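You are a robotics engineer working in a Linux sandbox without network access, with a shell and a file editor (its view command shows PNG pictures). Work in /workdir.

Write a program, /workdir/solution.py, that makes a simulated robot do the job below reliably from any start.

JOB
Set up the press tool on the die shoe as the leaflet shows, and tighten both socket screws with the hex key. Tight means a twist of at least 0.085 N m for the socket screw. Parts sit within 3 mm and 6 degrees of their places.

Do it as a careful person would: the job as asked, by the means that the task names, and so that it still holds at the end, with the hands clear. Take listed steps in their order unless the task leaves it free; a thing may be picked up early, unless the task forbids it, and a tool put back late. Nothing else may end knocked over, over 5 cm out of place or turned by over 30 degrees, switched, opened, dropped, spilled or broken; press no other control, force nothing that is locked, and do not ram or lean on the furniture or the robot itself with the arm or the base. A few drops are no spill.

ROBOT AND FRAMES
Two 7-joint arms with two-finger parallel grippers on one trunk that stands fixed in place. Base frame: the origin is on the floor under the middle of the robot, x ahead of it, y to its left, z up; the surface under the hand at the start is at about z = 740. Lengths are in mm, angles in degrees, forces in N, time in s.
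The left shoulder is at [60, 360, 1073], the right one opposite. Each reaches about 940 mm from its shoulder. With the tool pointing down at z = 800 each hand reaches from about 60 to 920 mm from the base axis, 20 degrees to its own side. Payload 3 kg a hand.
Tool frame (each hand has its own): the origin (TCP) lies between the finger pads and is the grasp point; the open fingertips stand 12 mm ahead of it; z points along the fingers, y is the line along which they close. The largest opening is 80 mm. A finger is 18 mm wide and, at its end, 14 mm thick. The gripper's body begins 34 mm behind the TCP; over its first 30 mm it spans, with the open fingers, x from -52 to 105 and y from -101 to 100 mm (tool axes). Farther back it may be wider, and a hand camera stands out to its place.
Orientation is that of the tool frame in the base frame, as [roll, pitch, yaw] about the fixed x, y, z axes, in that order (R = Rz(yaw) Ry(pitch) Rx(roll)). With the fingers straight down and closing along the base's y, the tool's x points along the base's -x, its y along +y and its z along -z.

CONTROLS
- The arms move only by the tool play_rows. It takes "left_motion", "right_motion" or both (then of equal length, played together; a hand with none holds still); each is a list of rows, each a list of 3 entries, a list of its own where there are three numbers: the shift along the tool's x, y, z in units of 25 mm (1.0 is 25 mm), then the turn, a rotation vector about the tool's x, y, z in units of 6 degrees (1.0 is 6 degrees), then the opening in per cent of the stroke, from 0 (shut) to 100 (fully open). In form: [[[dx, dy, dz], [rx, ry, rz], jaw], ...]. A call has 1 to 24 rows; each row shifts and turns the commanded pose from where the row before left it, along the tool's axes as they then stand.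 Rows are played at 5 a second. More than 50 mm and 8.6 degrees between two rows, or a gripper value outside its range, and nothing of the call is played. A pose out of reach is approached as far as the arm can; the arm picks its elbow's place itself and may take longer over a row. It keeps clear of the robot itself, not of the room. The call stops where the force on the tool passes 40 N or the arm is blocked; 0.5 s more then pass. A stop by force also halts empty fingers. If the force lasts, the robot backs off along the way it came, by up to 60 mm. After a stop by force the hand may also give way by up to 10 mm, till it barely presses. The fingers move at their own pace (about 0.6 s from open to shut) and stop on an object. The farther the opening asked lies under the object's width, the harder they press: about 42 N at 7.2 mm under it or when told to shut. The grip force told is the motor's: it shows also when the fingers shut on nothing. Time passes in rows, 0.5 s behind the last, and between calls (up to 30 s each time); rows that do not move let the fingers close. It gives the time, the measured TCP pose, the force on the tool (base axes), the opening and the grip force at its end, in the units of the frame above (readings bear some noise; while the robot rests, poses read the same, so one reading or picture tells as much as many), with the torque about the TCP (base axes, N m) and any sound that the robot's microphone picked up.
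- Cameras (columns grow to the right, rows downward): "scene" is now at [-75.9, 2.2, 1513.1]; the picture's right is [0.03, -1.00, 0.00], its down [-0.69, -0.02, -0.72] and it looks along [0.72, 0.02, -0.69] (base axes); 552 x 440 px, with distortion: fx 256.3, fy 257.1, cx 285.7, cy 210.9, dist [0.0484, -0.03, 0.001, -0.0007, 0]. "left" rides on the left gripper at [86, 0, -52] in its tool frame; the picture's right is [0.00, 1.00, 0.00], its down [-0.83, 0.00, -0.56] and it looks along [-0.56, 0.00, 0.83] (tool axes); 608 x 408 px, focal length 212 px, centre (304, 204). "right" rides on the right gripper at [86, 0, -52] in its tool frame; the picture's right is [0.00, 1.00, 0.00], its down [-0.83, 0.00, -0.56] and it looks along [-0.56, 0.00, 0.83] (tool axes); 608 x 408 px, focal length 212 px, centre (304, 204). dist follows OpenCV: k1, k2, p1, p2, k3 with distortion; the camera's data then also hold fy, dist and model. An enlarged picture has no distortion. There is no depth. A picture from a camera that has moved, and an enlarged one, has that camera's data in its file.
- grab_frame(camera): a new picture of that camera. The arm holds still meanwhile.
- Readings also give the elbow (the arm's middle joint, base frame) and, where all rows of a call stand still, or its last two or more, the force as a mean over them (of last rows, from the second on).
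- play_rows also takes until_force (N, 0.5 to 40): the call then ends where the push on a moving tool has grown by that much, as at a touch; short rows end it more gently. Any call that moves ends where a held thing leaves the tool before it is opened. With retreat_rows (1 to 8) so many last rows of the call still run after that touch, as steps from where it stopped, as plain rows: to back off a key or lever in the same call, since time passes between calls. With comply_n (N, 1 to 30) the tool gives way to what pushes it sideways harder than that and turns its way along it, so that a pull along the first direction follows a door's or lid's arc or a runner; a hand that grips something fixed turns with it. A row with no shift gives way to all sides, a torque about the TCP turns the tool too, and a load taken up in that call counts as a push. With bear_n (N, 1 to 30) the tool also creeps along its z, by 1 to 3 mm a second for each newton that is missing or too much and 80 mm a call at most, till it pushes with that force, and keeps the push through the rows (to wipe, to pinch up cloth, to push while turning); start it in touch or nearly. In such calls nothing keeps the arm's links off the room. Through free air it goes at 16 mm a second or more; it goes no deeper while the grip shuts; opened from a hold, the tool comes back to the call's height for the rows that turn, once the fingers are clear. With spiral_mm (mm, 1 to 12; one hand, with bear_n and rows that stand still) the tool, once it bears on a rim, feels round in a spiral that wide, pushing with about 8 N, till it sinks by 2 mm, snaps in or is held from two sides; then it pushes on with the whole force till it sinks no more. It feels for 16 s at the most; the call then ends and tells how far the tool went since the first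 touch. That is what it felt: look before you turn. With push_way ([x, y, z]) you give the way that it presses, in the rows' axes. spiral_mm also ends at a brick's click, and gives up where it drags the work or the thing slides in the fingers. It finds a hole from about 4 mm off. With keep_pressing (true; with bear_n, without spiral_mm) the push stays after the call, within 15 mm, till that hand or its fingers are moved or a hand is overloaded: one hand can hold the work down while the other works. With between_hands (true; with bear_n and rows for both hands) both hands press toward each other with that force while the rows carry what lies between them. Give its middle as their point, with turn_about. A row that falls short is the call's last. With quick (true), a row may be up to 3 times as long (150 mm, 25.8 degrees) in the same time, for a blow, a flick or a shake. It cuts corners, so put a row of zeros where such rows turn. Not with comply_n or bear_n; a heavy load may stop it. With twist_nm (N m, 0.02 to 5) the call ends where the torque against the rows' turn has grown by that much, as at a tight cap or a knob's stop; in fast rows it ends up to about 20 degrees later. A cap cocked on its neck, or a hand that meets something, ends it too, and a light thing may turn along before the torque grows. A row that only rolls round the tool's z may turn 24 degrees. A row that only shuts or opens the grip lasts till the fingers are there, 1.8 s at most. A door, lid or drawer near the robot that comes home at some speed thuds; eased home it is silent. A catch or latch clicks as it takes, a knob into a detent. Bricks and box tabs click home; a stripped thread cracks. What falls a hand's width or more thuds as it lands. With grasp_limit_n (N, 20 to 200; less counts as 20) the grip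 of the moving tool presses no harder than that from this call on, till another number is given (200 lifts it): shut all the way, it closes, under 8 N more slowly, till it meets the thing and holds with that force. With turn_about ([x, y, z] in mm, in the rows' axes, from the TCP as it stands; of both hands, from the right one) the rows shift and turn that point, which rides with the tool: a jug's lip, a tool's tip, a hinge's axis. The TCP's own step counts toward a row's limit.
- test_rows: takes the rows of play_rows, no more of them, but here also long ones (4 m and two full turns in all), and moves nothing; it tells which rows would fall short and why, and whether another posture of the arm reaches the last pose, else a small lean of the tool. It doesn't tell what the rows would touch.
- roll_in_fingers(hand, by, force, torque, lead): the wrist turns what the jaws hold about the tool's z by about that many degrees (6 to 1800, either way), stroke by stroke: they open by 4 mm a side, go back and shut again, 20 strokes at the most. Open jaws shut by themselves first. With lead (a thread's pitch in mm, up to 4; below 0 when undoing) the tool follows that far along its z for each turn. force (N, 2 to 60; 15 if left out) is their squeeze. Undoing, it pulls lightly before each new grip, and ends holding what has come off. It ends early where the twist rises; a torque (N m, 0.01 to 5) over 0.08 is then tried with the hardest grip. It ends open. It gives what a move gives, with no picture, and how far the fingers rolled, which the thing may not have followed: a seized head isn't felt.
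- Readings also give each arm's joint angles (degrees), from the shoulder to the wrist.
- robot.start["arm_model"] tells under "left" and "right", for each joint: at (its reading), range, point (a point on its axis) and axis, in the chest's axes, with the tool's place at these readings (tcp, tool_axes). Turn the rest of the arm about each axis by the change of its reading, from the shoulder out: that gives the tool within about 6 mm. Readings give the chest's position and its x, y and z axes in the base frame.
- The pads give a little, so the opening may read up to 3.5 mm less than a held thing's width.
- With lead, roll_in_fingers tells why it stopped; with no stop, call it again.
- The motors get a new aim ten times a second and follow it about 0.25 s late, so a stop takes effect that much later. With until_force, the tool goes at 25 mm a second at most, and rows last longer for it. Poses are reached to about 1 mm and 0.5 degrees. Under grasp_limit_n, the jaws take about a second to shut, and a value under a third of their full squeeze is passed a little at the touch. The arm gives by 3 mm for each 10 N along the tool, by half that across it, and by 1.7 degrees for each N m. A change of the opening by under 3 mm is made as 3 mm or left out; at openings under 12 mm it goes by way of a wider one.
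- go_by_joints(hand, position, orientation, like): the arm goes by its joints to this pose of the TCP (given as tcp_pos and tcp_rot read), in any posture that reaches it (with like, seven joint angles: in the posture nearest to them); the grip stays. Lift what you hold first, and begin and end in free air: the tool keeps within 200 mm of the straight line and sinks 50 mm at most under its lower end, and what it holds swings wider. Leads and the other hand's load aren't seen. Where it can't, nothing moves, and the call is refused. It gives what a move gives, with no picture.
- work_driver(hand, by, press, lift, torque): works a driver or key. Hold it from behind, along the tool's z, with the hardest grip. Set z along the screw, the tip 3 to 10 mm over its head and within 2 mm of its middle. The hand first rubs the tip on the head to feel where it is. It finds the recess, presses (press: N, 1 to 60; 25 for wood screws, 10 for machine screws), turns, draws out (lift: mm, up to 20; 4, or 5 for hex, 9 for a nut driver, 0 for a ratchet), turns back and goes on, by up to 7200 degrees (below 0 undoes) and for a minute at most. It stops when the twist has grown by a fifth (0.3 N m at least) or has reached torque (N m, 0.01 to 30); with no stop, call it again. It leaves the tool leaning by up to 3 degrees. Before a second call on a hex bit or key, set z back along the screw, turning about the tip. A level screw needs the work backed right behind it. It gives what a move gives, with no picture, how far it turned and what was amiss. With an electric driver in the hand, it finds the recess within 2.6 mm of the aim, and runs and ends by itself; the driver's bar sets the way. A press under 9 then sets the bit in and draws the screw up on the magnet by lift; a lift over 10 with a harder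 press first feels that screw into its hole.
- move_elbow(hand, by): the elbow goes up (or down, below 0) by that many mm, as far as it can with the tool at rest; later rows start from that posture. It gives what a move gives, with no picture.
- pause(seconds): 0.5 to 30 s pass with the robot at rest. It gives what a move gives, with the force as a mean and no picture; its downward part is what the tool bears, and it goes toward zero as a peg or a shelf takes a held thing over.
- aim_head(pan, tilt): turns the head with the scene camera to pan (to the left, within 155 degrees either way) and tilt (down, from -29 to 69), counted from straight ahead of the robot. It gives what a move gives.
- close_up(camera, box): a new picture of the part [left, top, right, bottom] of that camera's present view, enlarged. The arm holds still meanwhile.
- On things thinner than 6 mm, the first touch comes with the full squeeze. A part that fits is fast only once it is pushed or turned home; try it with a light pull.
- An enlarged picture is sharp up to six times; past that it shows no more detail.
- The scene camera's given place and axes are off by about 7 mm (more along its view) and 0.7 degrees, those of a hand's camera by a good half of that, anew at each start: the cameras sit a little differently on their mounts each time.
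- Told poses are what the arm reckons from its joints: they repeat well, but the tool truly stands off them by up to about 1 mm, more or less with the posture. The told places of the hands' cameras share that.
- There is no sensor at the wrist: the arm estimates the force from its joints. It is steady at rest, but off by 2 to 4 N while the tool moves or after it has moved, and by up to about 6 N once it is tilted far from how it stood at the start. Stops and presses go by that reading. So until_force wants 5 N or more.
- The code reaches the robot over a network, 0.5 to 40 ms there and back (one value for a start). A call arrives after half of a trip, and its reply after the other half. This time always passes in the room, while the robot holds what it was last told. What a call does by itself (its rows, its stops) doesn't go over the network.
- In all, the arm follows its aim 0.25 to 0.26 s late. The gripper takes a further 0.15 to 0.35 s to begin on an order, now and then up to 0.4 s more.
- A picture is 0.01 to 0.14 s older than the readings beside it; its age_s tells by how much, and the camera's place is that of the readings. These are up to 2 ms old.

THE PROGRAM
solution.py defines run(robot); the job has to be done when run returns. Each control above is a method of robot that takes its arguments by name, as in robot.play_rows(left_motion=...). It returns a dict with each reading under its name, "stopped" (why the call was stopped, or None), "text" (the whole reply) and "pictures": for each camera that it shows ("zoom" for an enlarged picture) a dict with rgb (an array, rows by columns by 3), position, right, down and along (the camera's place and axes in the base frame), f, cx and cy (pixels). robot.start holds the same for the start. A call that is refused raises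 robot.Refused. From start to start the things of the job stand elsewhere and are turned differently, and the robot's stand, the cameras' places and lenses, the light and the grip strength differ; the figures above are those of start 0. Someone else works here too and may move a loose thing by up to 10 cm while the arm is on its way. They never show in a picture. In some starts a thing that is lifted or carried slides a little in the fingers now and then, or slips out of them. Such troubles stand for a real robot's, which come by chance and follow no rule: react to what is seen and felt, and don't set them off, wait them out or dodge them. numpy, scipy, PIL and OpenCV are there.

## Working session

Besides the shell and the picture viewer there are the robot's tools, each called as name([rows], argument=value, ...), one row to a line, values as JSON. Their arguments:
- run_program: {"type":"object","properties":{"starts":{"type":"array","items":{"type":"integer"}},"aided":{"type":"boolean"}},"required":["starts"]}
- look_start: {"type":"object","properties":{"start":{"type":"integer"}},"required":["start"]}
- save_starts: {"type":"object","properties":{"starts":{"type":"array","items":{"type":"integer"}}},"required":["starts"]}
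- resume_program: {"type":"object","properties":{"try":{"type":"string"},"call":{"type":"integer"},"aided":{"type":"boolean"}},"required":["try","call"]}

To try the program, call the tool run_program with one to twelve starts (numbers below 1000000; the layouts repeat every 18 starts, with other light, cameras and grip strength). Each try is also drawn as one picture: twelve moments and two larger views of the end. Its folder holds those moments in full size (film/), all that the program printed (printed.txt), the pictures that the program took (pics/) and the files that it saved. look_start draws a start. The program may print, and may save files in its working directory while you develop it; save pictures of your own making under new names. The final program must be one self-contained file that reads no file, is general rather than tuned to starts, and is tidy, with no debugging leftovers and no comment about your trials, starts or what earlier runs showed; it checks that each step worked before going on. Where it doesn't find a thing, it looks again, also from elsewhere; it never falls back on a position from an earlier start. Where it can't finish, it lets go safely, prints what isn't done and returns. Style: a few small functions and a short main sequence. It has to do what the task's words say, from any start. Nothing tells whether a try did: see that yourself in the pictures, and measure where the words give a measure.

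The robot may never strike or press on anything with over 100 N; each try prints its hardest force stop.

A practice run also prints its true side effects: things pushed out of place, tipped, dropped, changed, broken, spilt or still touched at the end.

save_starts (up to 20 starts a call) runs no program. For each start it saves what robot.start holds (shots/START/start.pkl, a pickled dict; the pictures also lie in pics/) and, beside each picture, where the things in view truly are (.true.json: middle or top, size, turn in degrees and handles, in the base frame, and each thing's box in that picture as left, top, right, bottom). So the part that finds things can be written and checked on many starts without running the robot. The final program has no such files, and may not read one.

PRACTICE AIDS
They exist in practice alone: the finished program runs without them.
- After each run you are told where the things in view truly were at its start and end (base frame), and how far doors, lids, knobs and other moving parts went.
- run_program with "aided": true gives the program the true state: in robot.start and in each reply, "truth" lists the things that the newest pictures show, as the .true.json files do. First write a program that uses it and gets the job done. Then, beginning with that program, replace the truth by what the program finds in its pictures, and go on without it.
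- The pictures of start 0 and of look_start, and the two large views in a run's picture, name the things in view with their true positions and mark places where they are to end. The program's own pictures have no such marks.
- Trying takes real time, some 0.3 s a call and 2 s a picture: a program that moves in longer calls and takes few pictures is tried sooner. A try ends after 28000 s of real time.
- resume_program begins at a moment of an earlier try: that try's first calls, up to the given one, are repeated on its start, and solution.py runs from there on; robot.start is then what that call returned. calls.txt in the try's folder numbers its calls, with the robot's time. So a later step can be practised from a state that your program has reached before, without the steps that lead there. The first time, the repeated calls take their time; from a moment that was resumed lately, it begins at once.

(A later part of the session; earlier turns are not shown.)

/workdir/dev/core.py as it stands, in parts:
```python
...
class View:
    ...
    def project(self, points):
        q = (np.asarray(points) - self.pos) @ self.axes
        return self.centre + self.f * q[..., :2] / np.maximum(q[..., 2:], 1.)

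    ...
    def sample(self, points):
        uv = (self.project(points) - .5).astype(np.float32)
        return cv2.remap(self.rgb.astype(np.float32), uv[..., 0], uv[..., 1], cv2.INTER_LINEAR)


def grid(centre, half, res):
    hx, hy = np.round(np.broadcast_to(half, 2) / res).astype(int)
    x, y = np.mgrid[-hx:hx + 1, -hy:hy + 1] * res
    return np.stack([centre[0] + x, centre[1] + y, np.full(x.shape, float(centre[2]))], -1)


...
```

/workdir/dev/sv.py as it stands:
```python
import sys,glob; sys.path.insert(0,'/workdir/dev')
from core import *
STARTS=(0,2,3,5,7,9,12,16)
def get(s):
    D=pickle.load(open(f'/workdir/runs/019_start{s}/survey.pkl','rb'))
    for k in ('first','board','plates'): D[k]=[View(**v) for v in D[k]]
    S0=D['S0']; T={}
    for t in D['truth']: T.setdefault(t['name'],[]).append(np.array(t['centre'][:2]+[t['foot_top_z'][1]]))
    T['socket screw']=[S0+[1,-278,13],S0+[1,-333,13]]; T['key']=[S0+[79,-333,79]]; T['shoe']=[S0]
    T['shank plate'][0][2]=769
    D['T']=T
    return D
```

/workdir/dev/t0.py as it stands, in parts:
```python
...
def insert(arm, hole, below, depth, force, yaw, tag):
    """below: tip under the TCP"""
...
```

View /tmp/m.png

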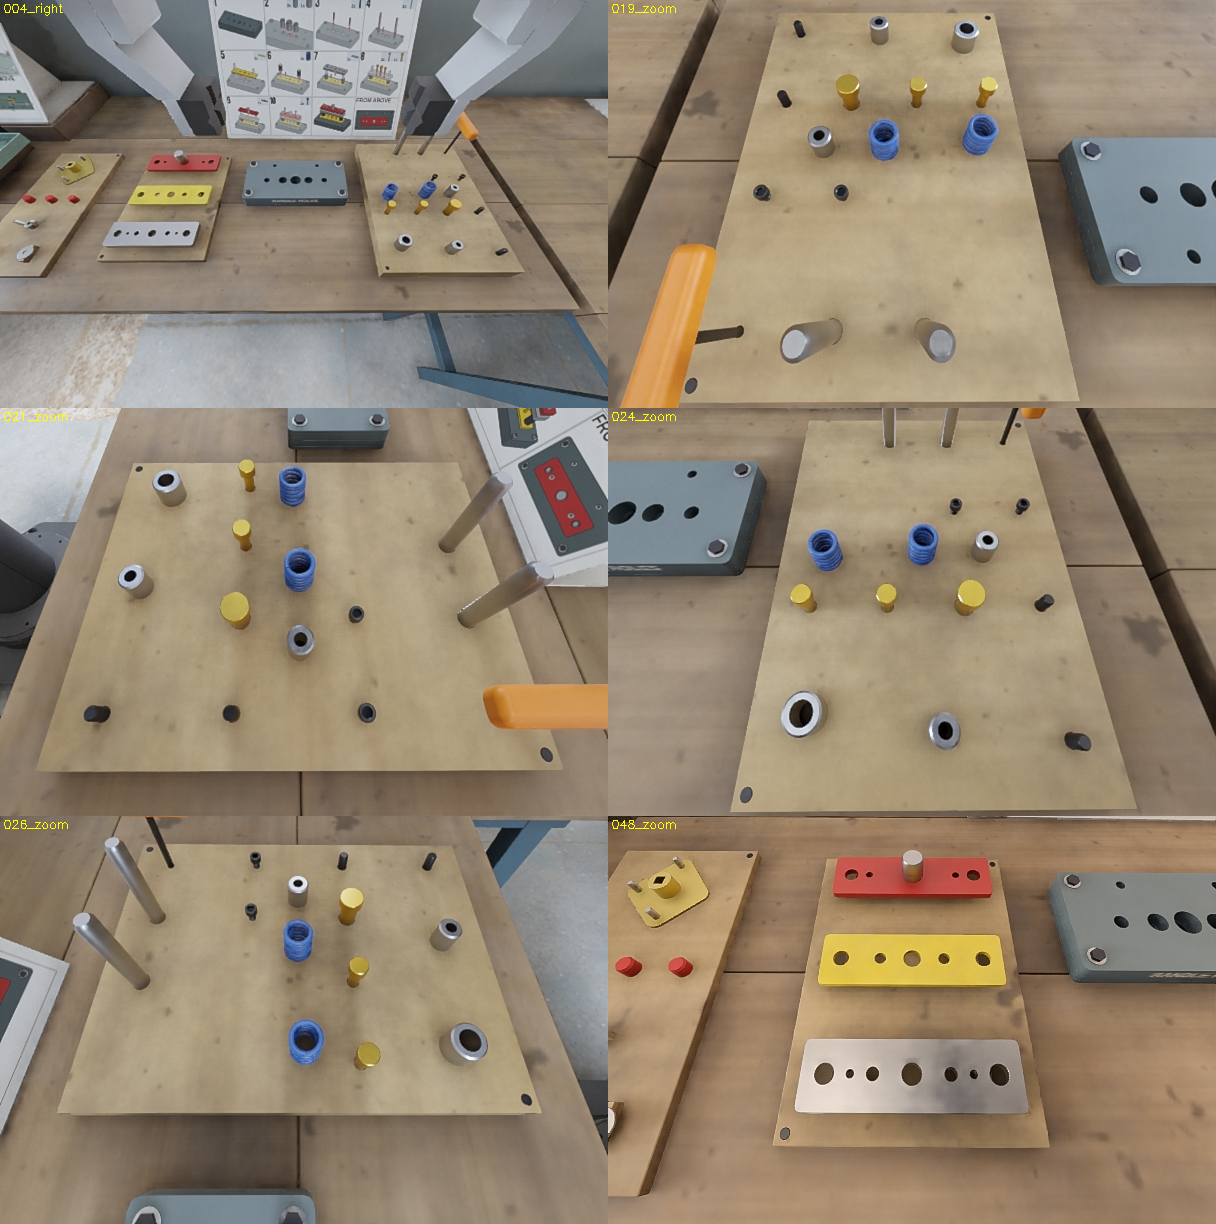

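```bash
cd /workdir; sed -i '/matplotlib/d; s/^fig,ax=.*; pts/pts/; /^cm=/,$d' /tmp/col.py; cat >> /tmp/col.py <<'EOF'
for k in ['wood']+list(R):
    p=np.array(pts[k]); q=np.percentile(p,[2,20,50,80,98],axis=0).T
    print('%-18s'%k,'r-g',q[0],'b-g',q[1],'g',q[2])
EOF
python3 /tmp/col.py
```

```text
0 [array([120., 101.,  84.]), array([147., 124.,  95.]), array([150., 125.,  94.]), array([118.,  98.,  75.]), array([121., 104.,  81.])]
2 [array([142., 132., 119.]), array([165., 149., 125.]), array([161., 144., 117.]), array([145., 116.,  87.]), array([156., 129.,  98.])]
3 [array([94., 80., 71.]), array([112.,  92.,  70.]), array([115.,  93.,  69.]), array([130., 106.,  79.]), array([104.,  87.,  66.])]
5 [array([113., 103.,  92.]), array([132., 116.,  90.]), array([143., 124.,  96.]), array([111.,  94.,  74.]), array([124., 108.,  87.])]
7 [array([133., 126., 113.]), array([142., 129., 105.]), array([150., 135., 109.]), array([157., 131., 106.]), array([159., 136., 110.])]
9 [array([131., 122., 106.]), array([150., 138., 111.]), array([137., 124.,  99.]), array([133., 116.,  96.]), array([142., 127., 104.])]
12 [array([130., 115.,  97.]), array([151., 129., 104.]), array([127., 108.,  84.]), array([127., 106.,  81.]), array([123., 109.,  85.])]
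16 [array([116., 104.,  91.]), array([113.,  94.,  66.]), array([111.,  92.,  64.]), array([116.,  88.,  65.]), array([146., 127.,  98.])]
wood               r-g [-0.31 -0.01  0.01  0.03  0.07] b-g [-0.22 -0.05 -0.02  0.02  0.56] g [-1.16 -0.11  0.05  0.14  0.56]
large die button   r-g [-0.18 -0.14 -0.12 -0.11 -0.05] b-g [0.13 0.21 0.23 0.28 0.33] g [-0.19  0.02  0.18  0.37  0.88]
small die button   r-g [-0.17 -0.15 -0.12 -0.11 -0.08] b-g [0.13 0.21 0.24 0.28 0.32] g [-0.2   0.01  0.2   0.34  0.73]
gauge pin          r-g [-0.18 -0.14 -0.1  -0.04  0.02] b-g [0.07 0.19 0.24 0.31 0.38] g [-1.14 -1.04 -0.84 -0.59 -0.19]
guide pillar       r-g [-0.16 -0.13 -0.12 -0.11 -0.1 ] b-g [0.19 0.21 0.23 0.26 0.32] g [-0.19  0.07  0.18  0.23  0.39]
die spring         r-g [-0.52 -0.44 -0.41 -0.36 -0.3 ] b-g [0.44 0.53 0.58 0.66 0.8 ] g [-0.4  -0.25 -0.18 -0.13  0.02]
large punch        r-g [-0.06 -0.04  0.01  0.05  0.08] b-g [-0.77 -0.7  -0.55 -0.34 -0.01] g [-0.1  -0.02  0.23  0.47  0.54]
small punch        r-g [-0.1  -0.05  0.    0.04  0.07] b-g [-0.79 -0.68 -0.54 -0.37  0.11] g [0.05 0.17 0.27 0.4  0.82]
socket screw       r-g [-0.17 -0.14 -0.12 -0.08 -0.03] b-g [0.15 0.23 0.27 0.3  0.37] g [-1.57 -1.42 -1.25 -1.09 -0.78]
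key                r-g [0.2  0.22 0.25 0.29 0.36] b-g [-0.53 -0.42 -0.32 -0.29 -0.24] g [-0.1  -0.03  0.02  0.08  0.12]
stripper plate     r-g [-0.13 -0.08 -0.05 -0.02  0.01] b-g [-1.01 -0.83 -0.67 -0.55 -0.14] g [0.12 0.38 0.42 0.47 0.75]
punch plate        r-g [-0.22 -0.17 -0.14 -0.1  -0.07] b-g [0.1  0.17 0.22 0.27 0.3 ] g [-0.16  0.02  0.28  0.44  0.76]
shank plate        r-g [0.45 0.59 0.69 0.79 0.92] b-g [-0.07  0.1   0.15  0.17  0.2 ] g [-1.12 -0.7  -0.56 -0.45 -0.29]
shoe               r-g [-0.26 -0.22 -0.2  -0.17 -0.16] b-g [0.12 0.16 0.2  0.25 0.27] g [-0.1  -0.03  0.01  0.06  0.16]
```

```bash
cd /workdir; cat > dev/det.py <<'EOF'
import sys; sys.path.insert(0,'/workdir/dev')
from sv import *
import time
TINTS = {'wood': (0, 0, 0), 'shade': (0, 0, -.5), 'steel': (-.13, .23, .1), 'black': (-.1, .2, -1.1), 'blue': (-.41, .58, -.2), 'gold': (0, -.55, .25), 'orange': (.25, -.32, 0), 'red': (.69, .15, -.55)}
def labels(rgb):
    l = np.log(cv2.GaussianBlur(rgb,(0,0),.8) + 8., dtype=np.float32) - np.log(np.median(rgb, (0, 1)) + 8.)
    tint = np.dstack([l[..., 0] - l[..., 1], l[..., 2] - l[..., 1], l[..., 1]])
    return np.argmin([np.linalg.norm((tint - t) * [1, 1, .3], axis=2) for t in TINTS.values()], 0)
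def evidence(views, colour, points):
    hits=[]; seen=[]
    for v in views:
        uv=(v.project(points)-.5).astype(np.float32)
        m=np.dstack([v.lab==list(TINTS).index(colour), np.ones(v.lab.shape)]).astype(np.float32)
        hits.append(cv2.remap(m,uv[...,0],uv[...,1],cv2.INTER_LINEAR))
    s=np.sum(hits,0)
    return (s[...,0]/np.maximum(s[...,1],min(2,len(views))))**2
def kernel(mask, res, band=2.):
    near=ndimage.distance_transform_edt(~mask)*res<=band
    out=near&~mask
    return (mask/mask.sum()-out/out.sum()).astype(np.float32)
KINDS={'large die button':('steel',790,11,6),'small die button':('steel',790,8.5,4),'gauge pin':('black',783,4,0),'guide pillar':('steel',853,6,0),'die spring':('blue',796,11,7),'large punch':('gold',797,9,0),'small punch':('gold',797,6.5,0),'socket screw':('black',781,5,0)}
if __name__=='__main__':
  res=.5
  for s in STARTS:
    D=get(s); V=D['board']; t=time.time()
    for v in V: v.lab=labels(v.rgb)
    C=D['S']+[-38,-235,0]; found=[]
    for k,(col,z,r,b) in KINDS.items():
        g=grid([*C[:2],z],[170,135],res); E=evidence(V,col,g)
        d=np.linalg.norm(grid([0,0,0],r+3,res),axis=2)
        sc=cv2.filter2D(E,-1,kernel((d<=r)&(d>=b),res))
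        for ij in np.argwhere((sc==ndimage.maximum_filter(sc,21))&(sc>.15)): found.append((sc[tuple(ij)],k,g[tuple(ij)]))
    found.sort(key=lambda f:-f[0]); print(s,'%.1fs'%(time.time()-t))
    keep=[]; o=''
    for f in found:
        near=[q for q in keep if np.linalg.norm(q[2][:2]-f[2][:2])<KINDS[q[1]][2]+KINDS[f[1]][2]]
        err=min(np.linalg.norm(p[:2]-f[2][:2]) for p in D['T'][f[1]])
        tag=''.join(w[0] for w in f[1].split())
        if not near: keep.append(f); o+=' %s %.2f(%.1f)'%(tag,f[0],err) if err<3 else ' FALSE:%s %.2f'%(tag,f[0])
        elif f[0]>near[0][0]-.2: o+=' [%s %.2f<%.2f]'%(tag,f[0],near[0][0])
    print(o)
EOF
python3 dev/det.py
```

```text
0 0.8s
 sp 0.79(1.3) ldb 0.76(0.5) sp 0.75(1.3) sdb 0.74(1.4) sdb 0.73(0.9) gp 0.66(1.2) lp 0.65(0.9) gp 0.64(1.2) FALSE:gp 0.56 FALSE:gp 0.56 [ss 0.56<0.56] FALSE:gp 0.55 [ss 0.55<0.55] FALSE:gp 0.50 [sp 0.48<0.65] ds 0.44(0.7) gp 0.42(2.7) [ss 0.39<0.42] ds 0.36(0.5) FALSE:ldb 0.29 FALSE:ss 0.27 [gp 0.27<0.27] FALSE:gp 0.27 FALSE:sdb 0.27 FALSE:gp 0.26 [gp 0.25<0.27] [ldb 0.24<0.27] [ldb 0.24<0.27] [gp 0.22<0.27] [sdb 0.21<0.29] [ldb 0.21<0.29] FALSE:ldb 0.21 FALSE:gp 0.21 [gp 0.21<0.21] FALSE:sdb 0.21 [ldb 0.21<0.21] FALSE:gp 0.20 FALSE:sdb 0.19 [sdb 0.19<0.27] [ss 0.19<0.20] FALSE:gp 0.18 FALSE:gp 0.18 FALSE:gp 0.18 [ss 0.17<0.20] [sdb 0.17<0.19] [sdb 0.17<0.27] FALSE:gp 0.17 [ss 0.16<0.18] [ss 0.16<0.18] [ldb 0.16<0.27] FALSE:gp 0.16 [gp 0.16<0.29] FALSE:gp 0.15 [gp 0.15<0.15]
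2 0.8s
 sp 0.76(0.9) sp 0.76(1.5) FALSE:gp 0.72 FALSE:gp 0.67 sdb 0.61(1.8) lp 0.58(1.5) gp 0.53(1.4) [ss 0.53<0.67] gp 0.51(1.4) ldb 0.48(2.5) sdb 0.48(2.9) gp 0.47(2.9) ds 0.46(1.3) ds 0.44(0.8) [sp 0.43<0.58] gp 0.42(2.6) [ss 0.38<0.47] [ss 0.34<0.42] FALSE:gp 0.33 [gp 0.32<0.33] FALSE:gp 0.30 FALSE:ldb 0.29 FALSE:gp 0.27 FALSE:gp 0.27 FALSE:sdb 0.26 FALSE:gp 0.25 FALSE:sdb 0.24 [sdb 0.23<0.29] FALSE:ss 0.22 FALSE:gp 0.21 [sdb 0.21<0.24] [gp 0.20<0.21] [gp 0.20<0.22] FALSE:sdb 0.19 FALSE:gp 0.19 [ss 0.18<0.19] FALSE:ss 0.18 FALSE:ss 0.18 FALSE:sdb 0.18 [ss 0.17<0.18] [ldb 0.17<0.18] [gp 0.17<0.18] FALSE:ldb 0.17 [gp 0.17<0.18] FALSE:gp 0.17 FALSE:sdb 0.16 [gp 0.16<0.18] [sdb 0.16<0.17] [ldb 0.16<0.29] [ldb 0.16<0.24] FALSE:sdb 0.16 FALSE:gp 0.16 [gp 0.16<0.16] FALSE:gp 0.16 [ss 0.15<0.26] FALSE:gp 0.15 [ldb 0.15<0.19] FALSE:gp 0.15
3 0.7s
 lp 0.79(0.4) sdb 0.73(0.7) sp 0.73(0.5) sdb 0.70(0.7) sp 0.69(0.9) ldb 0.66(0.9) gp 0.64(2.2) gp 0.62(2.2) ss 0.52(0.9) [gp 0.51<0.52] FALSE:gp 0.50 [ss 0.50<0.50] gp 0.39(1.1) [ss 0.36<0.39] ds 0.35(0.9) FALSE:gp 0.35 ds 0.34(0.4) FALSE:gp 0.29 gp 0.29(0.7) [ss 0.29<0.29] FALSE:gp 0.27 [ldb 0.27<0.29] FALSE:gp 0.27 FALSE:gp 0.27 FALSE:gp 0.26 FALSE:sdb 0.24 FALSE:gp 0.21 [ldb 0.21<0.29] FALSE:sdb 0.20 FALSE:gp 0.20 FALSE:gp 0.20 [ss 0.19<0.20] FALSE:gp 0.19 [ldb 0.19<0.20] FALSE:ldb 0.18 [ldb 0.18<0.20] [gp 0.17<0.29] FALSE:ss 0.17 [sdb 0.17<0.29] FALSE:ldb 0.17 [ldb 0.17<0.17] [gp 0.16<0.17] [ldb 0.16<0.24] FALSE:gp 0.15 FALSE:gp 0.15
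5 0.8s
 sp 0.74(1.6) sdb 0.74(0.7) sdb 0.73(1.1) ldb 0.71(0.9) sp 0.70(2.1) gp 0.66(0.3) gp 0.65(0.5) ss 0.57(0.3) lp 0.56(1.6) ss 0.56(0.6) [gp 0.55<0.57] [gp 0.52<0.56] gp 0.42(1.4) [ss 0.40<0.42] [sp 0.40<0.56] FALSE:ss 0.31 ds 0.30(2.2) FALSE:gp 0.29 ds 0.29(1.6) [gp 0.29<0.31] FALSE:gp 0.26 FALSE:gp 0.26 FALSE:ldb 0.25 FALSE:ldb 0.23 FALSE:sdb 0.23 [ldb 0.23<0.25] [ldb 0.22<0.23] FALSE:ldb 0.21 FALSE:sdb 0.21 [sdb 0.21<0.23] [sdb 0.20<0.23] [ldb 0.20<0.23] FALSE:ldb 0.19 [ldb 0.19<0.19] [ldb 0.19<0.19] FALSE:gp 0.19 FALSE:sdb 0.18 [ldb 0.18<0.18] [sdb 0.18<0.21] [sdb 0.18<0.29] [ldb 0.18<0.29] FALSE:gp 0.18 FALSE:gp 0.18 FALSE:gp 0.17 [ss 0.17<0.19] FALSE:gp 0.17 [sdb 0.17<0.23] [sdb 0.17<0.21] FALSE:gp 0.17 [ss 0.16<0.18] [ss 0.16<0.17] [ss 0.16<0.17] [sdb 0.16<0.19] [gp 0.16<0.23] [sdb 0.16<0.19] [sdb 0.16<0.19] [ldb 0.16<0.23]
7 0.7s
 sdb 0.76(1.1) sdb 0.74(1.3) sp 0.74(0.6) ldb 0.73(0.6) sp 0.71(1.1) gp 0.66(1.1) gp 0.63(0.3) FALSE:gp 0.58 FALSE:gp 0.57 [ss 0.55<0.58] [ss 0.53<0.57] FALSE:gp 0.45 lp 0.42(1.1) FALSE:ss 0.41 [gp 0.39<0.41] ds 0.38(0.8) ds 0.34(0.9) FALSE:gp 0.28 FALSE:ss 0.28 FALSE:gp 0.28 [gp 0.27<0.28] [ss 0.27<0.45] FALSE:gp 0.26 FALSE:gp 0.24 FALSE:gp 0.24 FALSE:gp 0.24 FALSE:sdb 0.23 [ldb 0.21<0.24] [gp 0.21<0.24] FALSE:ldb 0.20 [ldb 0.20<0.24] FALSE:gp 0.18 [ldb 0.18<0.20] FALSE:gp 0.18 [sdb 0.18<0.24] FALSE:ldb 0.18 [ldb 0.18<0.24] [ldb 0.18<0.18] [ss 0.18<0.18] FALSE:gp 0.18 [ldb 0.18<0.18] [ss 0.17<0.18] [ldb 0.17<0.20] [ldb 0.17<0.20] [sdb 0.17<0.24] [sdb 0.17<0.20] FALSE:gp 0.16 [sdb 0.16<0.20] [ss 0.16<0.18] FALSE:gp 0.16 [gp 0.16<0.28] [ss 0.16<0.16] FALSE:gp 0.15 FALSE:sdb 0.15
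9 0.8s
 ldb 0.78(1.0) sdb 0.72(0.9) sdb 0.69(1.1) gp 0.69(0.9) gp 0.64(0.9) FALSE:gp 0.42 ss 0.41(1.5) ss 0.41(1.0) FALSE:gp 0.39 [gp 0.39<0.41] sp 0.39(0.9) [gp 0.37<0.41] sp 0.35(0.9) FALSE:ss 0.30 FALSE:gp 0.29 ds 0.27(1.6) [gp 0.26<0.29] FALSE:ldb 0.26 [gp 0.25<0.30] FALSE:ldb 0.24 [ldb 0.24<0.26] [lp 0.23<0.39] FALSE:sdb 0.23 [lp 0.22<0.35] [sdb 0.21<0.24] [sdb 0.21<0.24] [ldb 0.20<0.24] FALSE:ss 0.20 [ldb 0.20<0.24] [ldb 0.20<0.24] ds 0.20(1.1) FALSE:ldb 0.20 [ldb 0.19<0.23] FALSE:gp 0.19 FALSE:sdb 0.18 FALSE:sdb 0.18 [ldb 0.17<0.23] [gp 0.17<0.20] [sdb 0.17<0.23] [sdb 0.17<0.26] lp 0.16(1.0) [ldb 0.15<0.18] [gp 0.15<0.23] FALSE:gp 0.15
12 0.7s
 sp 0.82(1.7) sp 0.82(0.8) sdb 0.79(1.3) sdb 0.79(1.3) lp 0.74(1.0) ldb 0.73(0.6) FALSE:gp 0.69 FALSE:gp 0.69 gp 0.65(1.3) gp 0.64(0.6) [ss 0.61<0.69] [ss 0.60<0.69] FALSE:gp 0.53 FALSE:gp 0.52 FALSE:gp 0.48 [ss 0.44<0.53] [gp 0.43<0.48] ds 0.40(0.5) ds 0.40(1.1) FALSE:gp 0.39 FALSE:gp 0.34 gp 0.34(2.5) [ss 0.32<0.34] FALSE:gp 0.26 FALSE:gp 0.26 FALSE:ldb 0.26 FALSE:ldb 0.26 [gp 0.25<0.26] [ldb 0.24<0.26] [sdb 0.24<0.26] FALSE:ldb 0.22 FALSE:ss 0.21 FALSE:gp 0.21 FALSE:gp 0.21 [ldb 0.21<0.26] FALSE:sdb 0.20 [ss 0.20<0.21] [gp 0.19<0.21] [sdb 0.18<0.26] FALSE:ss 0.18 FALSE:gp 0.17 [ss 0.17<0.21] FALSE:gp 0.17 [ss 0.17<0.17] FALSE:gp 0.17 FALSE:gp 0.16 [ss 0.16<0.17] [ss 0.16<0.17] FALSE:gp 0.16 FALSE:gp 0.15 FALSE:gp 0.15 [sdb 0.15<0.20] [ldb 0.15<0.16]
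16 0.8s
 lp 0.77(1.1) sdb 0.73(0.7) sdb 0.73(1.5) gp 0.65(2.4) gp 0.62(2.0) ldb 0.61(1.4) FALSE:gp 0.59 ss 0.53(2.2) ss 0.51(2.1) [gp 0.48<0.51] [gp 0.47<0.53] FALSE:ss 0.42 [gp 0.41<0.42] FALSE:gp 0.40 FALSE:gp 0.35 FALSE:gp 0.35 ds 0.34(0.4) FALSE:ss 0.32 ds 0.31(1.8) FALSE:gp 0.31 FALSE:gp 0.30 [gp 0.28<0.32] FALSE:gp 0.27 FALSE:gp 0.27 FALSE:gp 0.27 FALSE:gp 0.25 FALSE:sdb 0.25 FALSE:sdb 0.24 [gp 0.24<0.25] FALSE:gp 0.24 FALSE:gp 0.23 FALSE:sdb 0.22 [gp 0.21<0.23] FALSE:gp 0.21 [sdb 0.20<0.31] FALSE:gp 0.19 FALSE:sdb 0.19 FALSE:gp 0.18 FALSE:sdb 0.18 FALSE:gp 0.18 [ldb 0.17<0.31] [ldb 0.17<0.31] [sdb 0.17<0.18] [ldb 0.17<0.25] FALSE:sdb 0.17 [ss 0.17<0.18] [ldb 0.16<0.22] [sdb 0.16<0.31] FALSE:gp 0.16 sp 0.16(0.9) FALSE:gp 0.16 FALSE:gp 0.16 [ss 0.16<0.16] [sdb 0.16<0.22] [gp 0.15<0.19] [gp 0.15<0.19] FALSE:gp 0.15 [gp 0.15<0.22] FALSE:gp 0.15 FALSE:gp 0.15 FALSE:gp 0.15 FALSE:gp 0.15 [gp 0.15<0.31] FALSE:gp 0.15
```

```bash
cd /workdir; cat > dev/det2.py <<'EOF'
import sys; sys.path.insert(0,'/workdir/dev')
from sv import *
import time
def edges(image, floor):
    image=cv2.GaussianBlur(np.log(image+20),(0,0),1.)
    g=cv2.Sobel(image,-1,0,1,scale=1/8)+1j*cv2.Sobel(image,-1,1,0,scale=1/8)
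    return (g*g).sum(2)/((abs(g)**2).sum(2)+floor**2)
def field(views,g,floor):
    F=0;N=0
    for v in views:
        im=v.sample(g); ok=ndimage.minimum_filter(im[...,1]>0,9)
        F=F+edges(im,floor)*ok; N=N+ok
    return F/np.maximum(N,min(len(views),2))
def kernel(circles,res):
    h=np.max([[abs(x)+r+2,abs(y)+r+2] for x,y,r in circles],0); p=grid([0,0,0],h,res); K=0;W=0
    for x,y,r in circles:
        d=p[...,0]-x+1j*(p[...,1]-y); w=np.exp(-((abs(d)-r)/res)**2); K=K+w*np.exp(2j*np.angle(d)); W+=w.sum()
    return K/W
def corr(F,K):
    return cv2.filter2D(F.real.astype(np.float32),-1,K.real)+cv2.filter2D(F.imag.astype(np.float32),-1,K.imag)
KINDS={'large die button':('LB',790,(10.5,6)),'small die button':('SB',790,(8,4)),'gauge pin':('pin',782.5,(4,)),'guide pillar':('pil',852,(5.7,)),'die spring':('spr',795,(11,7)),'large punch':('LP',796.5,(9,)),'small punch':('SP',796.5,(6.5,)),'socket screw':('scr',780.5,(5,))}
if __name__=='__main__':
  res=.5; floor=float(sys.argv[1])
  for s in STARTS:
    D=get(s); V=D['board']; t=time.time()
    C=D['S']+[-38,-235,0]; found=[]
    for k,(tag,z,rs) in KINDS.items():
        g=grid([*C[:2],z],[170,135],res); sc=corr(field(V,g,floor*res),kernel([(0,0,r) for r in rs],res))
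        for ij in np.argwhere((sc==ndimage.maximum_filter(sc,21))&(sc>.15)): found.append((sc[tuple(ij)],k,g[tuple(ij)]))
    found.sort(key=lambda f:-f[0]); print(s,'%.1fs'%(time.time()-t),end=' ')
    keep=[]; o=''; nf=0
    for f in found:
        near=[q for q in keep if np.linalg.norm(q[2][:2]-f[2][:2])<KINDS[q[1]][2][0]+KINDS[f[1]][2][0]]
        err=min(np.linalg.norm(p[:2]-f[2][:2]) for p in D['T'][f[1]])
        tag=KINDS[f[1]][0]
        if not near:
            keep.append(f)
            if err<3.5: o+=' %s %.2f'%(tag,f[0])
            elif nf<2: o+=' FALSE:%s %.2f'%(tag,f[0]); nf+=1
        elif f[0]>near[0][0]-.15 and f[0]>.35: o+=' [%s %.2f<%s %.2f]'%(tag,f[0],KINDS[near[0][1]][0],near[0][0])
    print(o)
EOF
python3 dev/det2.py .05; echo;  python3 dev/det2.py .12
```

```text
0 1.5s  FALSE:LP 0.89 LB 0.88 FALSE:LP 0.87 LP 0.85 SB 0.81 [spr 0.80<LP 0.89] SB 0.80 [scr 0.80<pin 0.84] SP 0.80 [scr 0.79<pin 0.83] [spr 0.76<LP 0.87] SP 0.75 pin 0.61 pin 0.61 pil 0.54 [scr 0.52<pin 0.61] pil 0.41 [pin 0.38<pin 0.38]
2 1.5s  FALSE:SP 0.82 FALSE:LP 0.82 [SP 0.73<LP 0.82] [spr 0.73<LP 0.82] [spr 0.73<LP 0.80] [SP 0.71<LP 0.80] [spr 0.70<SP 0.82] [LP 0.69<SP 0.82] SB 0.69 [SP 0.69<SB 0.69] [scr 0.69<pin 0.73] [scr 0.66<pin 0.68] LP 0.65 [SB 0.59<SP 0.70] SP 0.58 SP 0.52 pin 0.51 [scr 0.43<pin 0.51] pin 0.43 pil 0.32 pil 0.27
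3 1.4s  FALSE:LP 0.88 FALSE:LP 0.85 LB 0.79 LP 0.79 [spr 0.78<LP 0.88] SB 0.76 [spr 0.74<LP 0.85] SP 0.73 SB 0.72 SP 0.71 scr 0.71 [scr 0.67<pin 0.69] [SB 0.65<LB 0.79] [pin 0.63<scr 0.71] pin 0.56 pil 0.50 [scr 0.49<pin 0.56] pin 0.44 pil 0.42
5 1.5s  FALSE:LP 0.89 FALSE:LP 0.87 LP 0.85 SB 0.85 LB 0.83 [spr 0.80<LP 0.89] [scr 0.79<pin 0.83] [scr 0.79<pin 0.79] [spr 0.77<LP 0.87] SB 0.74 SP 0.73 SP 0.71 pin 0.59 pin 0.57 [scr 0.47<pin 0.59] pil 0.47 pil 0.43
7 1.4s  FALSE:LP 0.88 FALSE:LP 0.87 LP 0.84 SB 0.83 LB 0.82 [scr 0.81<pin 0.86] SB 0.80 SP 0.79 [spr 0.79<LP 0.87] [scr 0.79<pin 0.84] [spr 0.76<LP 0.88] SP 0.75 [SB 0.69<LB 0.82] pin 0.60 pin 0.58 pil 0.53 [scr 0.47<pin 0.60] pil 0.44 [scr 0.44<pin 0.58]
9 1.5s  FALSE:LP 0.88 LP 0.86 FALSE:LP 0.86 LB 0.82 [spr 0.82<LP 0.88] SB 0.82 [spr 0.82<LP 0.86] SB 0.81 SP 0.80 [scr 0.77<pin 0.79] SP 0.75 [scr 0.73<pin 0.76] [SB 0.73<LB 0.82] [SP 0.71<LP 0.86] pin 0.59 pin 0.56 [scr 0.54<pin 0.59] pil 0.51 [scr 0.45<pin 0.56] pil 0.43
12 1.3s  SB 0.89 FALSE:LP 0.88 FALSE:LP 0.88 LB 0.87 LP 0.84 SB 0.82 SP 0.79 [scr 0.79<pin 0.84] SP 0.78 [spr 0.77<LP 0.88] [spr 0.76<LP 0.88] [scr 0.75<pin 0.86] pin 0.65 pin 0.62 pil 0.50 pil 0.41
16 1.5s  FALSE:LP 0.88 FALSE:LP 0.88 LP 0.83 SB 0.82 LB 0.81 SB 0.80 [spr 0.79<LP 0.88] [spr 0.79<LP 0.88] scr 0.76 [pin 0.75<scr 0.76] [scr 0.75<pin 0.79] SP 0.73 SP 0.67 [SB 0.66<LB 0.81] pin 0.53 [scr 0.51<pin 0.53] pin 0.46 pil 0.45 pil 0.44 [scr 0.40<pin 0.46]

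0 1.5s  LB 0.78 FALSE:pin 0.78 FALSE:LP 0.77 [scr 0.75<pin 0.78] [scr 0.73<pin 0.77] LP 0.72 SB 0.71 [spr 0.69<LP 0.77] SB 0.69 [spr 0.66<LP 0.75] SP 0.66 [SP 0.65<LP 0.77] SP 0.62 pin 0.56 pin 0.56 [scr 0.45<pin 0.56] pil 0.40 pil 0.34
2 1.5s  FALSE:SP 0.72 FALSE:pin 0.68 [SP 0.67<LP 0.67] [SP 0.64<LP 0.66] [scr 0.64<pin 0.68] [spr 0.61<LP 0.66] [spr 0.60<LP 0.67] [scr 0.60<pin 0.63] SB 0.57 [SP 0.52<SB 0.57] pin 0.49 LP 0.48 [SB 0.46<SP 0.53] SP 0.43 SP 0.38 [scr 0.38<pin 0.49] [LP 0.38<SP 0.53] pin 0.38 pil 0.22 pil 0.21
3 1.4s  FALSE:LP 0.76 FALSE:LP 0.73 [spr 0.67<LP 0.76] LB 0.66 [SP 0.66<LP 0.76] SB 0.65 LP 0.63 scr 0.63 [spr 0.62<LP 0.73] [SP 0.62<LP 0.73] [scr 0.60<pin 0.64] SB 0.59 [pin 0.59<scr 0.63] SP 0.56 SP 0.56 [SB 0.54<LB 0.66] pin 0.49 [scr 0.42<pin 0.49] pil 0.40 pin 0.38 pil 0.34
5 1.4s  FALSE:LP 0.80 FALSE:pin 0.78 SB 0.76 [scr 0.75<pin 0.78] LP 0.74 [scr 0.73<pin 0.74] LB 0.73 [spr 0.69<LP 0.80] [spr 0.65<LP 0.78] SB 0.63 SP 0.60 [SB 0.60<LB 0.73] SP 0.58 pin 0.54 pin 0.53 [scr 0.42<pin 0.54] pil 0.36 pil 0.35
7 1.4s  FALSE:pin 0.80 FALSE:pin 0.78 [scr 0.76<pin 0.80] [scr 0.73<pin 0.78] SB 0.72 LP 0.71 LB 0.69 [spr 0.68<LP 0.74] SB 0.67 [spr 0.65<LP 0.76] SP 0.63 [SP 0.63<LP 0.74] SP 0.60 [SB 0.58<LB 0.69] pin 0.53 pin 0.53 [scr 0.40<pin 0.53] pil 0.39 pil 0.33
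9 1.5s  FALSE:LP 0.72 LP 0.71 FALSE:pin 0.71 LB 0.69 [scr 0.68<pin 0.71] [spr 0.67<LP 0.72] SB 0.67 [spr 0.66<LP 0.71] SB 0.65 [SP 0.64<LP 0.71] [scr 0.63<pin 0.67] [SP 0.62<LP 0.72] SP 0.61 [SB 0.61<LB 0.69] SP 0.57 pin 0.49 pin 0.48 [scr 0.41<pin 0.48] pil 0.40 [scr 0.36<pin 0.49] pil 0.34
12 1.4s  SB 0.82 FALSE:pin 0.80 FALSE:pin 0.79 LB 0.77 [scr 0.74<pin 0.79] LP 0.72 [scr 0.71<pin 0.80] SB 0.71 SP 0.66 [spr 0.66<LP 0.75] SP 0.66 [spr 0.65<LP 0.75] [SP 0.65<LP 0.75] pin 0.61 pin 0.59 pil 0.40 pil 0.34
16 1.4s  FALSE:LP 0.79 FALSE:LP 0.77 SB 0.73 SB 0.72 LP 0.70 LB 0.70 [spr 0.70<LP 0.77] [spr 0.69<LP 0.79] [scr 0.69<pin 0.69] [scr 0.68<pin 0.74] SP 0.60 [SB 0.59<LB 0.70] SP 0.51 pin 0.46 [scr 0.43<pin 0.46] pin 0.40 pil 0.36 pil 0.32
```

```bash
cd /workdir; cat > /tmp/v.py <<'EOF'
import sys; sys.path.insert(0,'dev')
from det2 import *
rows=[]
for s in (9,16):
  D=get(s); V=D['board']
  for j in range(5):
    row=[]
    for k in KINDS:
        p=D['T'][k][-1].copy(); p[2]=KINDS[k][1]
        g=grid(p,15,.2)
        row.append(V[j].sample(g) if j<4 else np.median([v.sample(g) for v in V],0))
    if j in (0,1,4) or s==9 and j==2: rows.append(np.hstack(row))
cv2.imwrite('/tmp/m.png',np.vstack(rows)[:,:,::-1].astype(np.uint8))
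EOF
python3 /tmp/v.py
```

```text
(no output)
```

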